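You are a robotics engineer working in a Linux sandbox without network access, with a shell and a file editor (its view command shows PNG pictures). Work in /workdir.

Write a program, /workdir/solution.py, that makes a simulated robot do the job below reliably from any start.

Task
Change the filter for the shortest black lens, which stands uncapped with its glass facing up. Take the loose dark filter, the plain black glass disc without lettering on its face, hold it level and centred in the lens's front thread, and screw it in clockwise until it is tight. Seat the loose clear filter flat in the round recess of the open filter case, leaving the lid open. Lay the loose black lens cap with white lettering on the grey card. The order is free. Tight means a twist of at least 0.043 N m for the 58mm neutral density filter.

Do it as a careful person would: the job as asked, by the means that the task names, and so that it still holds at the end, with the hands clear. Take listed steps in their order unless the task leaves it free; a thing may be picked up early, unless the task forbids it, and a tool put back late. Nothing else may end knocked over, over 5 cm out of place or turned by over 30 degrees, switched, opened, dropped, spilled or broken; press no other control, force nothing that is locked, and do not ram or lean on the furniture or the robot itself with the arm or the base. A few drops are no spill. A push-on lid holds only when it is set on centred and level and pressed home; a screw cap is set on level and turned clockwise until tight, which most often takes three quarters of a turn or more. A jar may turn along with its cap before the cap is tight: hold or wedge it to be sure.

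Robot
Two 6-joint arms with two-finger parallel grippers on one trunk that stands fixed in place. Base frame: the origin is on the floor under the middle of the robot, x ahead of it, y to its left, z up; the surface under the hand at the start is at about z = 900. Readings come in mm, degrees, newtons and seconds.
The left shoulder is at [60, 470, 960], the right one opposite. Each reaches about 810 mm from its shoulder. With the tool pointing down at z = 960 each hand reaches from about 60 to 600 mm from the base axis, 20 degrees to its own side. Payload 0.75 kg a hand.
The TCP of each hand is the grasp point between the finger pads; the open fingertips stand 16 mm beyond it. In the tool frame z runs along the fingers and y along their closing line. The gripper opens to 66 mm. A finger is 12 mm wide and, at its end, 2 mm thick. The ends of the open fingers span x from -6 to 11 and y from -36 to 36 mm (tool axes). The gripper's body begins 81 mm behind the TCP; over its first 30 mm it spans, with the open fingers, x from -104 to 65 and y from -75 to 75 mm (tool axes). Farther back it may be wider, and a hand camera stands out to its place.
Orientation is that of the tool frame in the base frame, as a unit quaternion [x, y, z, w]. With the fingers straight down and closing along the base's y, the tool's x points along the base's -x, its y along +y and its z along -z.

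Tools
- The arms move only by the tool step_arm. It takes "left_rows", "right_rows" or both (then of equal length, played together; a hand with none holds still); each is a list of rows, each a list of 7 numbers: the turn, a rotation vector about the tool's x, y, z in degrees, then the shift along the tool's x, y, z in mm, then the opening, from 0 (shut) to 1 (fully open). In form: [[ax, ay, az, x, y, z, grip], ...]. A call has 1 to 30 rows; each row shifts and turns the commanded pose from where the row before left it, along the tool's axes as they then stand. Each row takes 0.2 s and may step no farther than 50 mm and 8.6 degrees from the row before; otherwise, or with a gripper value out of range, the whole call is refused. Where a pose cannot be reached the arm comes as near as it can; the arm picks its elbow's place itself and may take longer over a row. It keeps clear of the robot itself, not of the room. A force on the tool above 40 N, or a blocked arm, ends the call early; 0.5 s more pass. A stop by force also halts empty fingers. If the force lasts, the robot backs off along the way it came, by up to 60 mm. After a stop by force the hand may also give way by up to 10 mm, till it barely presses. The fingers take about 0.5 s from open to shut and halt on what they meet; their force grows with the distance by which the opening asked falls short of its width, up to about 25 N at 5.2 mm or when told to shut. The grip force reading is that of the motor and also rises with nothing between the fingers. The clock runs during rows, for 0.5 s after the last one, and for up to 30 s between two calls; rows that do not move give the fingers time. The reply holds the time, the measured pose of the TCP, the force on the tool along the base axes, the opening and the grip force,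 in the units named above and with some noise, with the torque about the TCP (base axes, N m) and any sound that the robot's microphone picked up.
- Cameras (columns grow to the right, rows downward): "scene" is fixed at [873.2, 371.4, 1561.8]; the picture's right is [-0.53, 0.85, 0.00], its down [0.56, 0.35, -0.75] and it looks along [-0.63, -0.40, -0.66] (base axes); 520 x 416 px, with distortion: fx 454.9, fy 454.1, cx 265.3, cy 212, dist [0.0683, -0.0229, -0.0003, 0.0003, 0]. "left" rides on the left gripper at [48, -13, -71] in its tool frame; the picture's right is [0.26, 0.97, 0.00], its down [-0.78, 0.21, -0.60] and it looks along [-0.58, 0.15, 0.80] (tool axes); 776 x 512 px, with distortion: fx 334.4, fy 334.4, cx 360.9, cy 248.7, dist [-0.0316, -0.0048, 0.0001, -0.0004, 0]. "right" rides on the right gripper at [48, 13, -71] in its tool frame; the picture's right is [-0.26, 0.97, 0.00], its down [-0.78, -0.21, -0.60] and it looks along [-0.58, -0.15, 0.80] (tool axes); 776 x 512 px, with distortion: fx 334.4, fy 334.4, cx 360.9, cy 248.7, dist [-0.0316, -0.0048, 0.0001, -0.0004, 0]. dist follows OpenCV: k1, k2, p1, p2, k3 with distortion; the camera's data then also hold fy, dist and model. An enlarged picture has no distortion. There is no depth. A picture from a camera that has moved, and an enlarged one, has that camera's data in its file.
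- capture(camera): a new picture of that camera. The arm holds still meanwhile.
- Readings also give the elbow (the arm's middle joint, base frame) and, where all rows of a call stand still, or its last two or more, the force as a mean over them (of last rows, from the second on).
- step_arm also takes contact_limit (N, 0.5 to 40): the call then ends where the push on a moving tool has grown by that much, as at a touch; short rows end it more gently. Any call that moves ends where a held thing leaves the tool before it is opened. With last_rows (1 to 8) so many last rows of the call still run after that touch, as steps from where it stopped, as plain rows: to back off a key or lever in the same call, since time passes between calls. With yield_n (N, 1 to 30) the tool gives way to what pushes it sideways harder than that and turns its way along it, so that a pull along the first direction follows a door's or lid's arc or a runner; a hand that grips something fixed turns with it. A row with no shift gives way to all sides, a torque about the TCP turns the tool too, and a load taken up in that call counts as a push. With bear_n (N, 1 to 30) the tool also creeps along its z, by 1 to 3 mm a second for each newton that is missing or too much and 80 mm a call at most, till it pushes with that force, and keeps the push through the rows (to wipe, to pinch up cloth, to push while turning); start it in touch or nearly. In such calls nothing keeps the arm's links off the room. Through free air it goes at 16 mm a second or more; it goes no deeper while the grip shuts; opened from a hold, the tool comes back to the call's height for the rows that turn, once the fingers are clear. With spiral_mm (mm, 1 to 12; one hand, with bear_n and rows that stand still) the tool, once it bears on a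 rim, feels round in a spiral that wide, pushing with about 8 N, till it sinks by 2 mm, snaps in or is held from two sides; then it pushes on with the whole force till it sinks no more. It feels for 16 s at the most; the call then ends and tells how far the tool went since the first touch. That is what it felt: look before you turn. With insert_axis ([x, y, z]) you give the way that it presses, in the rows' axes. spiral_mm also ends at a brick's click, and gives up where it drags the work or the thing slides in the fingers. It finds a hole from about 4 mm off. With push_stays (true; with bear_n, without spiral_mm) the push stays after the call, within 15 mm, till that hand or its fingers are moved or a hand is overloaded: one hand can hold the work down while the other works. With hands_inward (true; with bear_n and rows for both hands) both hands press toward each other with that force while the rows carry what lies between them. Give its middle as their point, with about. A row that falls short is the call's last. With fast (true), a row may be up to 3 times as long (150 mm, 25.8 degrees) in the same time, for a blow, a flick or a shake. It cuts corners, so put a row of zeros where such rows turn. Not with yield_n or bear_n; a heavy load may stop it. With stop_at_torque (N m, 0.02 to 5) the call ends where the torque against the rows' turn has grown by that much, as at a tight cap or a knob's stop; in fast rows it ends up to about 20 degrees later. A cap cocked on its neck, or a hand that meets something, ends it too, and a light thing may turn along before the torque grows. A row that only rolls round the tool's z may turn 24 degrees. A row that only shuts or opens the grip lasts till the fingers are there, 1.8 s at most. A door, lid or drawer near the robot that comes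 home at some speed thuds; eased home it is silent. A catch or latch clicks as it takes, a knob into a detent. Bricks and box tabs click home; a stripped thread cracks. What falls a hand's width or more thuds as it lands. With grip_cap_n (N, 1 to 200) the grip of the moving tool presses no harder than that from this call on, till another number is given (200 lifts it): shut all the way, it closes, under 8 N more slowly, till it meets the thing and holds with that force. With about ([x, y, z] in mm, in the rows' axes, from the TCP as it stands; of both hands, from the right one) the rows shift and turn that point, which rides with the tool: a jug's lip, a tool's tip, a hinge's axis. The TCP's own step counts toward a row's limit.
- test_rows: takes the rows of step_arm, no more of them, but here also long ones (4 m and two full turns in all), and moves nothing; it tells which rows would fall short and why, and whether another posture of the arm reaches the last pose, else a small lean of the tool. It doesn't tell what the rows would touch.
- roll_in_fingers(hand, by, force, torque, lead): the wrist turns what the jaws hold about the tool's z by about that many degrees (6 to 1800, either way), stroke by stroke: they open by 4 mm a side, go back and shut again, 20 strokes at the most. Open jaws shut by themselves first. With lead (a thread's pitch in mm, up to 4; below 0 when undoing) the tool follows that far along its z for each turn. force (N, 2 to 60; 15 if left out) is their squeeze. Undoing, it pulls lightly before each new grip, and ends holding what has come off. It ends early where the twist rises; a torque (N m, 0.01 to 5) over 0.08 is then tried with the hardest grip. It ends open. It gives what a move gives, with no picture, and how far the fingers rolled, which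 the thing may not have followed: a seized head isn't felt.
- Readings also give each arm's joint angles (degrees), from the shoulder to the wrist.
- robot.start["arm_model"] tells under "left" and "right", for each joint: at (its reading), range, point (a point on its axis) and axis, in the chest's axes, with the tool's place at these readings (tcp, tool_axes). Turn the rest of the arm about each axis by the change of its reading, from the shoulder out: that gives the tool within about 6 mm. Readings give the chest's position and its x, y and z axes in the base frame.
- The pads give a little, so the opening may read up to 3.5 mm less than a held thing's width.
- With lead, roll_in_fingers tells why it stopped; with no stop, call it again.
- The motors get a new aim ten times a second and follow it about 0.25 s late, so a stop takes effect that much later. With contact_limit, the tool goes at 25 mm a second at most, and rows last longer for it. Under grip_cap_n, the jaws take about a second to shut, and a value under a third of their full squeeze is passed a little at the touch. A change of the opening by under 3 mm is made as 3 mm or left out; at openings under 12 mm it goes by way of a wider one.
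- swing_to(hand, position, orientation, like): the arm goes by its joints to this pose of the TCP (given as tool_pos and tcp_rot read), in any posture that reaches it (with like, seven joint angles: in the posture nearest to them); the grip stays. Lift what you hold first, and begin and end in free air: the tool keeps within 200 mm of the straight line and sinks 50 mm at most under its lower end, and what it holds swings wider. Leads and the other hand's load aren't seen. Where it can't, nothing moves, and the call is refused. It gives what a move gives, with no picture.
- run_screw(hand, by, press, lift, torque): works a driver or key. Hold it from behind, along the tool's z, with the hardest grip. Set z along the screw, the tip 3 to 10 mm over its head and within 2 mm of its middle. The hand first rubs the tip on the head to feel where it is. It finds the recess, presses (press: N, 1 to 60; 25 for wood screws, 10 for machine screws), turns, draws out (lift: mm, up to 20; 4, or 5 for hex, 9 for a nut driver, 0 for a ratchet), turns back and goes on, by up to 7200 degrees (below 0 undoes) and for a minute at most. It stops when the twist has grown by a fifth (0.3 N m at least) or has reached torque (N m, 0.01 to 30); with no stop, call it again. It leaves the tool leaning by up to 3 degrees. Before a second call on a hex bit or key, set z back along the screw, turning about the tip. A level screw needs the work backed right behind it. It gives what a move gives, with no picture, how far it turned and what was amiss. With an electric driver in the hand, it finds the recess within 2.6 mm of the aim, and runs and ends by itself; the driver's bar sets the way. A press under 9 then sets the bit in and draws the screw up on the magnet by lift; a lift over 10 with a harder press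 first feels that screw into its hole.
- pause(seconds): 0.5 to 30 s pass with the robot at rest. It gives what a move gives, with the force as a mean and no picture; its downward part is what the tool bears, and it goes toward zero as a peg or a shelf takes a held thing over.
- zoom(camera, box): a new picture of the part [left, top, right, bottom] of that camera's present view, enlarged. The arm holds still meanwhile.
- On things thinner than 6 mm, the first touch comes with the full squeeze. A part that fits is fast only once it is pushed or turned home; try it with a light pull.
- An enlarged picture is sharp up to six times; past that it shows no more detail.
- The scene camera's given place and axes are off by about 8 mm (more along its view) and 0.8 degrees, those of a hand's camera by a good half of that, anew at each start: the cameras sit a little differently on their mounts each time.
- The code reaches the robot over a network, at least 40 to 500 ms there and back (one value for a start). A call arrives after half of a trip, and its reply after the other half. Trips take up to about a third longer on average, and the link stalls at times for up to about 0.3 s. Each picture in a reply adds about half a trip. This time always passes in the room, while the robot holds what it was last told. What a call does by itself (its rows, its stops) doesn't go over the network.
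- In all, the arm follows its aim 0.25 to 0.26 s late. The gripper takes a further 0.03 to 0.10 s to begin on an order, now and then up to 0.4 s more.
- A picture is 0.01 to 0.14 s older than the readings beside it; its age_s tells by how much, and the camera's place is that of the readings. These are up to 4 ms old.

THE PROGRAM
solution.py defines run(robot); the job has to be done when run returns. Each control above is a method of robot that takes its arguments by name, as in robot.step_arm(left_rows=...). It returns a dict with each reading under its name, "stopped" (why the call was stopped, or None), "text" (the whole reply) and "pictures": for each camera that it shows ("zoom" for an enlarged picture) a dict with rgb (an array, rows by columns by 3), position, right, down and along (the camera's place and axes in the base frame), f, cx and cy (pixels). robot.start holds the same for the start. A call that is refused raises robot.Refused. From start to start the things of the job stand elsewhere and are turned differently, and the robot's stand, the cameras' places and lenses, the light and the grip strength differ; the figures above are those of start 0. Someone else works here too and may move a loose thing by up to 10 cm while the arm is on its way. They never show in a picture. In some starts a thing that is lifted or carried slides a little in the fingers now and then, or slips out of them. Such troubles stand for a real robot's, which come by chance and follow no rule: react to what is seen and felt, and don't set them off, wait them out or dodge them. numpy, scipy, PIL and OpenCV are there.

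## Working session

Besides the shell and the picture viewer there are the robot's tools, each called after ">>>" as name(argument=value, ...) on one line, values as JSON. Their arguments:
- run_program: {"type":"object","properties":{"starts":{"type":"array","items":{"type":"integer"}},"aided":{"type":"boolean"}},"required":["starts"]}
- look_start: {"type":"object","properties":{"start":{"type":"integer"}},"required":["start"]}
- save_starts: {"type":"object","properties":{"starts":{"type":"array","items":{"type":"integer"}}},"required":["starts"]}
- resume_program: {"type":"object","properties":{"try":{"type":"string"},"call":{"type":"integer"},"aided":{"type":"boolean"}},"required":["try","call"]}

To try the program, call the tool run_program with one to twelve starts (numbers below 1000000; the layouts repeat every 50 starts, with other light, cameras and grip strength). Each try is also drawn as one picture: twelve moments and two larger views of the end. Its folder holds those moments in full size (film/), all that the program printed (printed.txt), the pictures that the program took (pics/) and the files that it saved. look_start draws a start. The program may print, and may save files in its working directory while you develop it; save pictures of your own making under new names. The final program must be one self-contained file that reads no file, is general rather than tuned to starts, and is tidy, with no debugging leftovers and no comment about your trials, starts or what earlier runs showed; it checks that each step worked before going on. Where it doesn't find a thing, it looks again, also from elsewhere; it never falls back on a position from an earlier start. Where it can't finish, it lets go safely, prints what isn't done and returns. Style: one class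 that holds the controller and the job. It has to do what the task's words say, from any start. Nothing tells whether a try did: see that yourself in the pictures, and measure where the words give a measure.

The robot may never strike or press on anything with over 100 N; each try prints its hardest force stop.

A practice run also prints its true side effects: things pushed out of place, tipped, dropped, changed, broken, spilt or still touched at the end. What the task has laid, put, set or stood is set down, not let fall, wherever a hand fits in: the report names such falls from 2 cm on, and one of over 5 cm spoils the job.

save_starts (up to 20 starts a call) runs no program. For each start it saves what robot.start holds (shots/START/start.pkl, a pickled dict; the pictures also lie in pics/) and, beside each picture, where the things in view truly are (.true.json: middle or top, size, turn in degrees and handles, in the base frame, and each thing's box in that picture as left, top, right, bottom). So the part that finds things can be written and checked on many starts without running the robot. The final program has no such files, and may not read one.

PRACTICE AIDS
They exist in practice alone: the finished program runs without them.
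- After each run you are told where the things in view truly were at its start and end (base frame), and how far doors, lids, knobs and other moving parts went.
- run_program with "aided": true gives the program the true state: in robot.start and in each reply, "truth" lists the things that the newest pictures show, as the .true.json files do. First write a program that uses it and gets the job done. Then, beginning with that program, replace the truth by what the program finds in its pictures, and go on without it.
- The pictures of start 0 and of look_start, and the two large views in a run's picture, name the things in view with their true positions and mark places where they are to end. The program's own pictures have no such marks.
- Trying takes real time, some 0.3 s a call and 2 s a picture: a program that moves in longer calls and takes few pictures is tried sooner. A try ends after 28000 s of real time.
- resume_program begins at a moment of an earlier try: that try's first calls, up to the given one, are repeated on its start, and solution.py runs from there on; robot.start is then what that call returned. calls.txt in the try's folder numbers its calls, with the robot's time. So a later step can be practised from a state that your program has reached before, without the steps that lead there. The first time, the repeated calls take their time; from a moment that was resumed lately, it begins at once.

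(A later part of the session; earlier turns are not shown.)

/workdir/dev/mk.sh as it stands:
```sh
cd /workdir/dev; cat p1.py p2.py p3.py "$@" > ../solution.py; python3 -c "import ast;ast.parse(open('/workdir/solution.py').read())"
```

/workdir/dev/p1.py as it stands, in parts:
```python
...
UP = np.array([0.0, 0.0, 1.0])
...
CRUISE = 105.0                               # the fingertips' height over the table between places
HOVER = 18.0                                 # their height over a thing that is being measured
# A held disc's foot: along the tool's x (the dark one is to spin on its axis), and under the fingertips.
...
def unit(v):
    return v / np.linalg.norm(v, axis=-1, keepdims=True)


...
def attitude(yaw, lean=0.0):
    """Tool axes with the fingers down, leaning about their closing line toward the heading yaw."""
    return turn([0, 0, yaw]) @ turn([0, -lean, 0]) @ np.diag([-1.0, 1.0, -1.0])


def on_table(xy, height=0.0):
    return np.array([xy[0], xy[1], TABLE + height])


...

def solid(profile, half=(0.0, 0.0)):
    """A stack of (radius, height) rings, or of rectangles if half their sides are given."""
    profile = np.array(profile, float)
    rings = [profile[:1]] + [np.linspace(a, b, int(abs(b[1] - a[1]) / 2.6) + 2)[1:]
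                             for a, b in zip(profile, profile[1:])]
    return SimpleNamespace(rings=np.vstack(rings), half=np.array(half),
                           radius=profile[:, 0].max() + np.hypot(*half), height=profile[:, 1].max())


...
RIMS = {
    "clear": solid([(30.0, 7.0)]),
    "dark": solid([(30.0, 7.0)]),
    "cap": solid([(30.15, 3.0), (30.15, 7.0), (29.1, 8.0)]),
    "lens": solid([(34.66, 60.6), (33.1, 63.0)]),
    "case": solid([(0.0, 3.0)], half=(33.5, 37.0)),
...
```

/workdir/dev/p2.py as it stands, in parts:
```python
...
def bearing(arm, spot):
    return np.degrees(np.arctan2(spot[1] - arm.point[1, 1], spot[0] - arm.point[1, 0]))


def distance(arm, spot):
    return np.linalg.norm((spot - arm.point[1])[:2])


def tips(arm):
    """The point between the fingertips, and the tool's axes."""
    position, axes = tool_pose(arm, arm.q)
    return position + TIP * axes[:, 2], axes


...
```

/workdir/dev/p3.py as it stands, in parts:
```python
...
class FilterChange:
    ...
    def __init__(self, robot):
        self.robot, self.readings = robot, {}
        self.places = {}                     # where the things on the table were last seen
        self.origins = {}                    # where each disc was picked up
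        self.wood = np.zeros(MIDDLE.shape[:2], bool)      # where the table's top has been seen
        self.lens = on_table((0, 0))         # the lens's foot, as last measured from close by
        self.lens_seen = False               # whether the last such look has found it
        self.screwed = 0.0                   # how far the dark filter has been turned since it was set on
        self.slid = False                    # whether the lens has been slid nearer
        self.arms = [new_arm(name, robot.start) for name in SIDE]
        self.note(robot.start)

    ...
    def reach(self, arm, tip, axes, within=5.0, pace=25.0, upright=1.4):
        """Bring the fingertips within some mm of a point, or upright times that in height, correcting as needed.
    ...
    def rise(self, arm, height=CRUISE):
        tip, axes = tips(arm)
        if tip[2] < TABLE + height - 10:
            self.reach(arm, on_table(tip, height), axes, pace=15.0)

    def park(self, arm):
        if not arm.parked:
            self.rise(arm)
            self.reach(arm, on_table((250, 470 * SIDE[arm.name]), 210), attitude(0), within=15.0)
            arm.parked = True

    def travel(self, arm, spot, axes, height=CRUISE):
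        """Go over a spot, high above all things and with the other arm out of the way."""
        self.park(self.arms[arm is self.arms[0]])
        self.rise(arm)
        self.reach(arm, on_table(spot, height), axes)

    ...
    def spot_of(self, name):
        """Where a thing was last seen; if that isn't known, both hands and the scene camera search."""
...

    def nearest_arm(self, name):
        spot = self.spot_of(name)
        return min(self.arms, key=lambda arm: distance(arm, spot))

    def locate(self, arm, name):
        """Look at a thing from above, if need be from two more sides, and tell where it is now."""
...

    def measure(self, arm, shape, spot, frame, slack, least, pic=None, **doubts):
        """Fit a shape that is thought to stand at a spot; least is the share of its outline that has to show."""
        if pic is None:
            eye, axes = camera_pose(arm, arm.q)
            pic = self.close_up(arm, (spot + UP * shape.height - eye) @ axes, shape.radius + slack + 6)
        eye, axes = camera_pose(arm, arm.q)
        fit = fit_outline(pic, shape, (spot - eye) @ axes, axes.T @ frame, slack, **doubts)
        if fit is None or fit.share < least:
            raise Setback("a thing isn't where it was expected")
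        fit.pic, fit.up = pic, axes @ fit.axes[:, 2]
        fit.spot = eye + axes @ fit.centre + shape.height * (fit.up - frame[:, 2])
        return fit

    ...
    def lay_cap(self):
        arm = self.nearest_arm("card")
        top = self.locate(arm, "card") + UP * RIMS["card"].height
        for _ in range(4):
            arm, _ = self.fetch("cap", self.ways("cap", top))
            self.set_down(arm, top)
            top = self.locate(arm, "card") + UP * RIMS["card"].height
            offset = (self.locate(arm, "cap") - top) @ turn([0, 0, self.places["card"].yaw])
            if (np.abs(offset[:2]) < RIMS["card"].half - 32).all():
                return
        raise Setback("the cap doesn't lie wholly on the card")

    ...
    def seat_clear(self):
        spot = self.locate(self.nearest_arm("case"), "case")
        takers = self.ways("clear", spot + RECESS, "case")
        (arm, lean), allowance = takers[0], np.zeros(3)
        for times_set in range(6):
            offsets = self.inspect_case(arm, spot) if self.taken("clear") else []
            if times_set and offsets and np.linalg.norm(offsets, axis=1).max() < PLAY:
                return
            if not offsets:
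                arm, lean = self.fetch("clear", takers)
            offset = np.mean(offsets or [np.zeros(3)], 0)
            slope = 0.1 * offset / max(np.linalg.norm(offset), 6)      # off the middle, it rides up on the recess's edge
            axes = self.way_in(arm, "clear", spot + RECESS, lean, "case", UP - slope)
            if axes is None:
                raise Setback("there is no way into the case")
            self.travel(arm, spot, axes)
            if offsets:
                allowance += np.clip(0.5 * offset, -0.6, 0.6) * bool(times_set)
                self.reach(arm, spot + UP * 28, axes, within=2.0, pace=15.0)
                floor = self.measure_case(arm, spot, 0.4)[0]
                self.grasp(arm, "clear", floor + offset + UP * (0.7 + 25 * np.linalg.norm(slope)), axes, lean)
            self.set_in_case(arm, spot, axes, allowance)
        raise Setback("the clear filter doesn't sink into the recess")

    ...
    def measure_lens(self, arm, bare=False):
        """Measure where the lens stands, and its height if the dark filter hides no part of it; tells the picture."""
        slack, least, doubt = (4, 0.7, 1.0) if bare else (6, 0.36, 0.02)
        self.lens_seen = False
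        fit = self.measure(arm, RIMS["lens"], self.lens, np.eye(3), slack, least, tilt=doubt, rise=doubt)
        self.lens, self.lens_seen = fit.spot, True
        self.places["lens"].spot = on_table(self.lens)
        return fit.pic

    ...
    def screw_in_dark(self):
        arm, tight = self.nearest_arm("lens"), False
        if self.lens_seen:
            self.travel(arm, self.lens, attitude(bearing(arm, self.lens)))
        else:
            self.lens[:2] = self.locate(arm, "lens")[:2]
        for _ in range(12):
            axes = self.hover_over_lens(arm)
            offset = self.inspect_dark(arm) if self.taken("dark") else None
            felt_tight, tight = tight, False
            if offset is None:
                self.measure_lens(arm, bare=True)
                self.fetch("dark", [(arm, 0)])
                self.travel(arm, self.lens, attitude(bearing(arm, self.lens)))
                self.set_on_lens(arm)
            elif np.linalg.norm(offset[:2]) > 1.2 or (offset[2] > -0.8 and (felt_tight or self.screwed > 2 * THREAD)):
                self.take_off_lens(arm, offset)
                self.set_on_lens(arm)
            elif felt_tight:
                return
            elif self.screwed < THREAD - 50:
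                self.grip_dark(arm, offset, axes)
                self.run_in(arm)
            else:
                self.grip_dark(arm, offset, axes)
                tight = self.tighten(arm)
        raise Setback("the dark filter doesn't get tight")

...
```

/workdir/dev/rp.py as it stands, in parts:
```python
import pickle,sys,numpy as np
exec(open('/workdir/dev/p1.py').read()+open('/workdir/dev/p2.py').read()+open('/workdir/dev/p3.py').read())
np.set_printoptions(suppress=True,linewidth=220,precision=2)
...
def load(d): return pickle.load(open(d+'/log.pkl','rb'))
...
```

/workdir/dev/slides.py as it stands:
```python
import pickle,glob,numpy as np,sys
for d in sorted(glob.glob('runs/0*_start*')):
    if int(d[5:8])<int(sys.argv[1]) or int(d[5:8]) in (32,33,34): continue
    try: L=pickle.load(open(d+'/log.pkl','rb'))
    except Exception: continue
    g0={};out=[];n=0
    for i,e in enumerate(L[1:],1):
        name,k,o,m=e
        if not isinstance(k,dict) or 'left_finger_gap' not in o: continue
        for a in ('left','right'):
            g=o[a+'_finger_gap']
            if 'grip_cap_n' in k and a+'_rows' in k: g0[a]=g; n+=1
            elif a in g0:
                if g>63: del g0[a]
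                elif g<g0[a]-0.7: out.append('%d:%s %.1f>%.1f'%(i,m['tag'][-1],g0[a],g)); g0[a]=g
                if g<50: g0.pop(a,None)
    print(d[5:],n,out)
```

```bash
cd /workdir; python3 dev/slides.py 36; python3 - <<'E'
import pickle,numpy as np
for s,rng,side,nm in ((13,range(122,130),'right','cap'),(13,range(320,336),'left','dark'),(33,range(100,110),'right','cap'),(34,range(158,170),'left','clear'),(34,range(240,248),'right','dark'),(34,range(275,283),'right','dark')):
    L=pickle.load(open('runs/036_start%d/log.pkl'%s,'rb')); print('==',s,nm)
    for i in rng:
        n,k,o,m=L[i]
        if n=='zoom': continue
        t=m['truth'][nm]
        print(i,n[:4],o.get('time_s'),o.get(side+'_finger_gap'),o.get(side+'_grip_force'),o.get(side+'_tool_pos'),t['centre'],t['tilt'],(o.get('stopped') or '')[:18])
E
```

```text
036_start13 9 ['127:pick 59.2>18.4', '325:set_on_lens 58.8>56.4', '334:carry 56.4>10.9', '385:set_on_lens 58.5>56.4']
036_start14 6 ['151:pick 58.5>56.1']
036_start15 6 []
036_start16 6 []
036_start17 6 []
036_start23 8 ['197:pick 59.1>56.4']
036_start30 7 []
036_start32 6 []
036_start33 6 ['107:set_down 58.9>24.2']
036_start34 9 ['168:seat_clear 58.5>11.0', '246:pick 59.0>35.5', '280:pick 58.8>57.0']
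== 13 cap
122 swin 212.1 66.0 0.1 [344.9, -233.6, 945.4] [348.0, -237.0, 904.0] 0 
124 step 214.8 66.0 0.1 [349.1, -234.1, 921.1] [348.0, -237.0, 904.0] 0 
125 swin 215.7 66.0 0.0 [349.1, -234.4, 921.0] [348.0, -237.0, 904.0] 0 
126 step 218.3 59.2 17.7 [349.4, -234.4, 921.3] [349.0, -238.0, 904.0] 0 
127 step 220.6 18.4 0.1 [351.0, -234.6, 948.8] [350.0, -239.0, 904.0] 0 stopped in row 5 (
128 swin 221.4 0.0 14.8 [351.2, -234.7, 948.8] [350.0, -239.0, 904.0] 0 
129 step 224.0 0.0 15.5 [351.1, -235.3, 1023.3] [350.0, -239.0, 904.0] 0 
== 13 dark
321 step 529.0 58.8 17.9 [274.5, 51.9, 1016.9] [271.0, 45.0, 1002.0] 0 
322 swin 529.8 58.8 17.9 [274.6, 52.2, 1017.6] [271.0, 45.0, 1003.0] 0 
323 step 532.4 58.8 17.3 [381.7, -9.8, 1020.0] [381.0, -20.0, 1008.0] 18 
324 swin 533.3 58.8 17.5 [381.5, -9.4, 1019.9] [381.0, -19.0, 1008.0] 18 
325 step 540.0 56.4 17.5 [381.2, -10.3, 997.9] [382.0, -24.0, 985.0] 12 
326 step 541.5 56.4 16.6 [381.6, -10.9, 997.9] [382.0, -24.0, 984.0] 12 
327 swin 542.3 56.4 17.1 [381.6, -11.3, 999.7] [382.0, -24.0, 986.0] 12 
329 step 544.1 56.4 16.9 [380.4, -8.9, 1017.6] [382.0, -23.0, 1006.0] 19 
330 swin 544.9 56.4 16.9 [380.3, -8.7, 1017.6] [382.0, -23.0, 1006.0] 19 
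331 step 551.6 56.4 17.5 [280.3, 49.6, 1020.1] [275.0, 45.0, 1004.0] 0 
332 step 553.4 56.4 16.5 [272.2, 53.3, 1018.6] [267.0, 49.0, 1003.0] 2 
333 swin 554.2 56.4 16.8 [272.6, 53.3, 1018.7] [267.0, 49.0, 1003.0] 1 
334 step 556.6 10.9 0.1 [275.1, 51.6, 962.5] [269.0, 48.0, 903.0] 0 stopped in row 7 (
335 swin 557.5 0.0 23.5 [275.6, 51.4, 962.5] [269.0, 48.0, 903.0] 0 
== 33 cap
100 swin 165.7 65.9 0.1 [325.2, -267.5, 919.0] [326.0, -268.0, 904.0] 0 
101 step 168.3 58.9 18.8 [325.3, -267.6, 919.1] [326.0, -268.0, 904.0] 0 
102 step 169.9 58.9 19.3 [325.6, -265.7, 947.5] [327.0, -267.0, 932.0] 0 
103 swin 170.8 58.9 18.5 [325.7, -265.6, 947.8] [327.0, -267.0, 932.0] 0 
105 step 173.6 58.9 18.8 [325.7, -264.5, 1021.9] [328.0, -266.0, 1007.0] 0 
106 swin 174.4 58.9 18.9 [326.0, -264.2, 1022.2] [328.0, -266.0, 1007.0] 0 
107 step 178.2 24.2 0.0 [527.4, -147.5, 1022.3] [511.0, -155.0, 906.0] 0 stopped in row 14 
108 swin 179.1 0.0 8.7 [526.7, -147.9, 1021.0] [511.0, -155.0, 906.0] 0 
109 step 180.9 65.9 0.1 [527.0, -147.5, 1021.3] [511.0, -155.0, 906.0] 0 
== 34 clear
158 swin 262.7 66.0 0.1 [370.6, 208.4, 919.2] [372.0, 211.0, 903.0] 0 
159 swin 263.5 66.0 0.0 [370.2, 208.7, 917.8] [372.0, 211.0, 903.0] 0 
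160 swin 264.3 66.0 0.0 [369.9, 208.2, 918.3] [372.0, 211.0, 903.0] 0 
161 swin 265.1 66.0 0.1 [370.1, 207.8, 918.5] [372.0, 211.0, 903.0] 0 
162 step 267.6 58.5 18.0 [370.2, 207.6, 918.4] [372.0, 211.0, 904.0] 1 
163 step 269.2 58.5 17.8 [369.6, 208.2, 944.9] [371.0, 212.0, 931.0] 1 
164 swin 270.0 58.5 18.0 [369.6, 207.7, 945.1] [371.0, 211.0, 931.0] 1 
166 step 272.7 58.5 17.1 [370.7, 207.3, 1019.5] [372.0, 211.0, 1005.0] 1 
167 swin 273.7 58.5 18.2 [370.8, 207.1, 1019.9] [372.0, 211.0, 1005.0] 1 
168 step 277.8 11.0 0.1 [443.9, 311.0, 1020.4] [431.0, 296.0, 903.0] 0 stopped in row 14 
169 swin 278.6 0.0 23.0 [443.8, 310.9, 1020.5] [431.0, 296.0, 903.0] 0 
== 34 dark
240 swin 391.8 66.0 0.0 [448.9, -117.2, 918.8] [450.0, -120.0, 903.0] 0 
241 swin 392.6 66.0 0.0 [449.1, -117.1, 918.9] [450.0, -120.0, 903.0] 0 
242 step 394.8 59.0 17.9 [448.9, -117.5, 919.2] [450.0, -120.0, 904.0] 0 
243 step 396.4 59.0 17.4 [448.4, -117.6, 945.0] [450.0, -121.0, 930.0] 0 
244 swin 397.2 59.0 17.3 [448.7, -117.5, 945.4] [450.0, -120.0, 930.0] 0 
246 step 399.5 35.5 0.0 [448.4, -117.3, 996.7] [452.0, -121.0, 903.0] 0 stopped in row 8 (
247 swin 400.3 11.5 0.0 [448.4, -117.4, 995.9] [452.0, -121.0, 903.0] 0 
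== 34 dark
275 swin 445.3 66.0 0.1 [451.0, -117.9, 919.0] [452.0, -121.0, 903.0] 0 
276 step 447.5 58.8 18.2 [451.0, -117.9, 919.0] [452.0, -121.0, 904.0] 0 
277 step 449.1 58.8 17.9 [450.6, -118.0, 945.7] [452.0, -121.0, 930.0] 0 
278 swin 449.9 58.8 17.9 [450.6, -118.0, 946.2] [452.0, -121.0, 931.0] 0 
280 step 452.6 57.0 15.1 [449.1, -119.0, 1021.2] [450.0, -121.0, 1004.0] 1 
281 swin 453.4 57.0 16.4 [449.4, -119.1, 1022.8] [450.0, -121.0, 1005.0] 1 
282 step 456.5 56.8 17.7 [451.5, -117.3, 932.4] [453.0, -119.0, 915.0] 1 
```

```bash
cd /workdir; python3 - <<'E'
p=open('dev/p3.py').read()
def rep(a,b):
    global p
    assert p.count(a)==1,a
    p=p.replace(a,b)
rep('''        self.lens_seen = False               # whether the last such look has found it
''','''        self.lens_seen_by = None             # the arm that took that look, if it found the lens
''')
rep('''        self.lens_seen = False
        fit =''','''        self.lens_seen_by = None
        fit =''')
rep("self.lens, self.lens_seen = fit.spot, True","self.lens, self.lens_seen_by = fit.spot, arm")
rep('''        arm, tight = self.nearest_arm("lens"), False
        if self.lens_seen:
            self.travel(arm, self.lens, attitude(bearing(arm, self.lens)))
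        else:
            self.lens[:2] = self.locate(arm, "lens")[:2]
''','''        arm, tight = self.lens_seen_by, False
        if arm:
            self.travel(arm, self.lens, attitude(bearing(arm, self.lens)))
        else:
            arm, self.lens = self.visit("lens")
''')
rep('''    def nearest_arm(self, name):
        spot = self.spot_of(name)
        return min(self.arms, key=lambda arm: distance(arm, spot))

''','')
rep('''    def measure(self, arm, shape,''','''    def visit(self, name):
        """Locate a thing with the arm that proves to be nearest to it; tells that arm and the spot."""
        arm = None
        for _ in range(2):
            spot = self.spot_of(name)
            nearest = min(self.arms, key=lambda arm: distance(arm, spot))
            if nearest is not arm:
                arm, spot = nearest, self.locate(nearest, name)
        return arm, spot.copy()

    def measure(self, arm, shape,''')
rep('''        arm = self.nearest_arm("card")
        top = self.locate(arm, "card") + UP * RIMS["card"].height
''','''        top = self.visit("card")[1] + UP * RIMS["card"].height
''')
rep('''self.locate(self.nearest_arm("case"), "case")''','''self.visit("case")[1]''')
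rep('''        """Go over a spot, high above all things and with the other arm out of the way."""
        self.park(self.arms[arm is self.arms[0]])
        self.rise(arm)
''','''        """Go over a spot, high above all things and with the other arm out of the way; a load goes round the lens."""
        self.park(self.arms[arm is self.arms[0]])
        self.rise(arm)
        if arm.held and "lens" in self.places:
            tip, facing = tips(arm)
            corner = way_round(tip, spot, self.places["lens"].spot)
            if corner is not None:
                self.reach(arm, on_table(corner, height), facing, within=15.0)
''')
open('dev/p3.py','w').write(p)
p=open('dev/p1.py').read()
rep('''def solid(profile''','''def way_round(start, end, obstacle):
    """A corner by which the way between two spots keeps its berth from an obstacle, or None if it needs none."""
    ahead, aside = (end - start)[:2], (obstacle - start)[:2]
    share = aside @ ahead / (ahead @ ahead + 1)
    off = share * ahead - aside
    if np.linalg.norm(off) < BERTH and 0 < share < 1 and min(np.linalg.norm(aside), np.linalg.norm(ahead - aside)) > 30:
        return obstacle[:2] + 1.25 * BERTH * unit(off + 1e-6)
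    return None


def solid(profile''')
rep('''HOVER = 18.0 ''','''BERTH = 75.0                                 # a disc that falls this far from the lens's axis misses it
HOVER = 18.0 ''')
open('dev/p1.py','w').write(p)
E
grep -n "nearest_arm\|lens_seen" dev/*.py | grep -v "_0"; grep -n "travel(" dev/p3.py; sed -n '/def room/,/def ways/p' dev/p3.py; cat dev/drop.py
```

```text
dev/p3.py:16:        self.lens_seen_by = None             # the arm that took that look, if it found the lens
dev/p3.py:528:        self.lens_seen_by = None
dev/p3.py:530:        self.lens, self.lens_seen_by = fit.spot, arm
dev/p3.py:601:        arm, tight = self.lens_seen_by, False
dev/plan.py:14:            takers=[(j.nearest_arm('lens'),0)] if name=='dark' else j.ways(name,T,tgt)
112:    def travel(self, arm, spot, axes, height=CRUISE):
196:        self.travel(arm, (x, y * SIDE[arm.name]), attitude(yaw * SIDE[arm.name]), 190)
227:            self.travel(arm, spot - (short + RIMS[name].radius) * heading(yaw), attitude(yaw), height)
271:            self.travel(arm, spot - short * heading(yaw), attitude(yaw, lean), height)
356:        self.travel(arm, spot, axes)
407:            self.travel(arm, spot, axes)
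470:            self.travel(arm, spot, attitude(bearing(arm, spot) + swing))
505:            self.travel(arm, spot, axes)
603:            self.travel(arm, self.lens, attitude(bearing(arm, self.lens)))
613:                self.travel(arm, self.lens, attitude(bearing(arm, self.lens)))
    def room(self, points, ignored):
        """How far points are from each thing that is in the way; the case's lid may lie on either side."""
        things = {name: (place.spot, *BULK[name]) for name, place in self.places.items() if name not in ignored}
        for side in (-1, 1) if "case" in things else ():
            things["lid", side] = (things["case"][0] + 78 * side * heading(self.places["case"].yaw), 50, 11)
        return {name: np.maximum(np.linalg.norm((points - spot)[:, :2], axis=1) - radius, points[:, 2] - TABLE - height).min()
                for name, (spot, radius, height) in things.items()}

    def way_in(self, arm, name, spot, lean, target=None, up=UP):
        """The attitude with this lean that leaves most room to hold a disc at a spot; None if there is none.

        The fingers close along the level line of a disc that lies aslant, and from corner to corner of the case.
        """
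        options = []
        for swing in range(-150, 151, 15):
            axes = attitude(bearing(arm, spot) + swing, lean)
            position = gripping(name, spot, axes) - TIP * axes[:, 2]
            room = self.room(position + HAND @ axes.T, (name, target, "card"))
            cost = sum(max(25 - gap, 0) ** 2 for gap in room.values()) + 0.1 * abs(swing) + (250 * axes[:, 1] @ up) ** 2
            if target == "case":
                cost += 150 * np.cos(np.radians(2 * (bearing(arm, spot) + swing - self.places["case"].yaw))) ** 2
            if room.get("lens", 99) > 6:
                options.append((cost, position, axes))
        for _, position, axes in sorted(options, key=lambda option: option[0]):
            if joints_for(arm, position + 8 * UP, axes, spare=22) is not None:
                return axes
        return None

    def ways(self, name, spot, target=None):


# ---- dev only: induced drops
_travel, _recover = FilterChange.travel, FilterChange.recover
PLAN = {'cap': ['dark'], 'clear': ['case', 'case', 'case', 'lid', 'card'], 'dark': ['lens']}
def recover(j):
    j.recovering = True
    try: _recover(j)
    finally: j.recovering = False
def travel(j, arm, spot, axes, height=CRUISE):
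    if not hasattr(j, 'rng'):
        j.rng = np.random.default_rng(int(abs(j.robot.start['left_tool_pos'][0]) * 1000) + SEED); j.left = dict(cap=0, clear=3, dark=2)
    if arm.held and not j.recovering and j.left[arm.held.name] > 0:
        name = arm.held.name
        for _ in range(20):
            on = j.rng.choice(PLAN[name]); way = heading(j.rng.uniform(0, 360))
            if on == 'lid':
                t = j.robot.truth['case']; base = j.places['case'].spot + 76 * heading(t['yaw'] + LIDYAW); r = j.rng.uniform(0, 40)
            elif on not in j.places: continue
            else:
                base = j.places[on].spot; r = j.rng.uniform(*{'lens': (2, 22), 'case': (3, 45), 'card': (30, 75)}.get(on, (10, 55)))
            to = base + r * way
            try: a = j.ways(name, to + UP * 70)
            except Setback: continue
            if not any(x is arm and l <= 12 for x, l in a): continue
            j.left[name] -= 1
            _travel(j, arm, to, attitude(bearing(arm, to), arm.held.lean), 90 if on == 'lens' and name == 'dark' else CRUISE)
            arm.grip = 1.0; j.play(arm, np.zeros((4, 6))); arm.grip = 0.0
            j.play(arm, np.zeros((5, 6)))
            j.robot.capture(camera=arm.name)
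            j.robot.say('DROP', name, 'on', on, round(r), _tr(j.robot, name))
            raise Setback('induced slip')
    _travel(j, arm, spot, axes, height)
FilterChange.travel, FilterChange.recover = travel, recover
SEED, LIDYAW = 0, -90
class Done(Exception): pass
def run_in(j, arm):
    j.release(arm); j.rise(arm); raise Done()
FilterChange.run_in = run_in
def run(robot):
    spy = Spy(robot); j = FilterChange(spy); spy.job = j
    try:
        j.look_at_scene(robot.start["pictures"]["scene"], ("lens", "case", "card"))
        for step in (j.calibrate_arms, j.lay_cap, j.seat_clear, j.screw_in_dark):
            for _ in range(12):
                try:
                    j.recover(); step(); break
                except (Setback, robot.Refused, np.linalg.LinAlgError) as e:
                    print(step.__name__, e)
                    if 'to be found' in str(e): break
    except Done: pass
    finally: spy.save()
```

View /workdir/runs/036_start13/film.png

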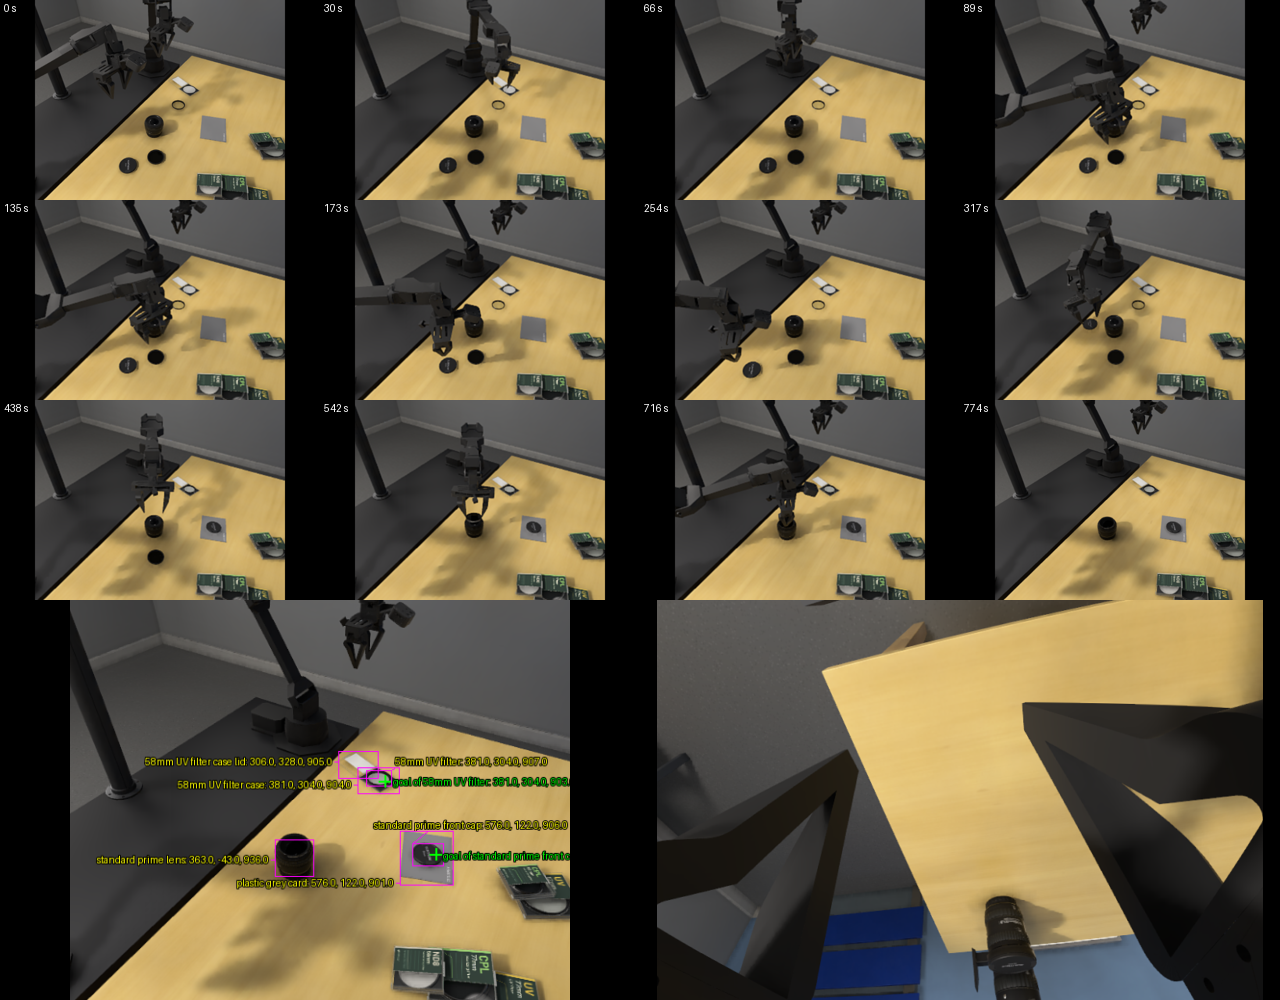

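```bash
cd /workdir; python3 - <<'E'
p=open('dev/p3.py').read()
def rep(a,b):
    global p
    assert p.count(a)==1,a
    p=p.replace(a,b)
rep('''            arm, self.lens = self.visit("lens")
''','''            arm, spot = self.visit("lens")
            self.lens[:2] = spot[:2]
''')
rep("return arm, spot.copy()","return arm, spot")
rep('''        if arm.held and "lens" in self.places:
            tip, facing = tips(arm)
            corner = way_round(tip, spot, self.places["lens"].spot)
            if corner is not None:
                self.reach(arm, on_table(corner, height), facing, within=15.0)
''','''        if arm.held and "lens" in self.places:
            for corner in way_round(tips(arm)[0], spot, self.places["lens"].spot):
                self.reach(arm, on_table(corner, height), attitude(bearing(arm, corner), arm.held.lean), within=15.0)
''')
open('dev/p3.py','w').write(p)
p=open('dev/p1.py').read()
rep('''    """A corner by which the way between two spots keeps its berth from an obstacle, or None if it needs none."""''',
'''    """The corners by which the way between two spots keeps clear of an obstacle, unless it begins or ends there."""''')
rep('''        return obstacle[:2] + 1.25 * BERTH * unit(off + 1e-6)
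    return None
''','''        return [obstacle[:2] + 1.25 * BERTH * unit(off + 1e-6)]
    return []
''')
open('dev/p1.py','w').write(p)
E
sh dev/mk.sh spy.py; cp dev/p1.py dev/p1_037.py; cp dev/p3.py dev/p3_037.py
```

```text
(no output)
```

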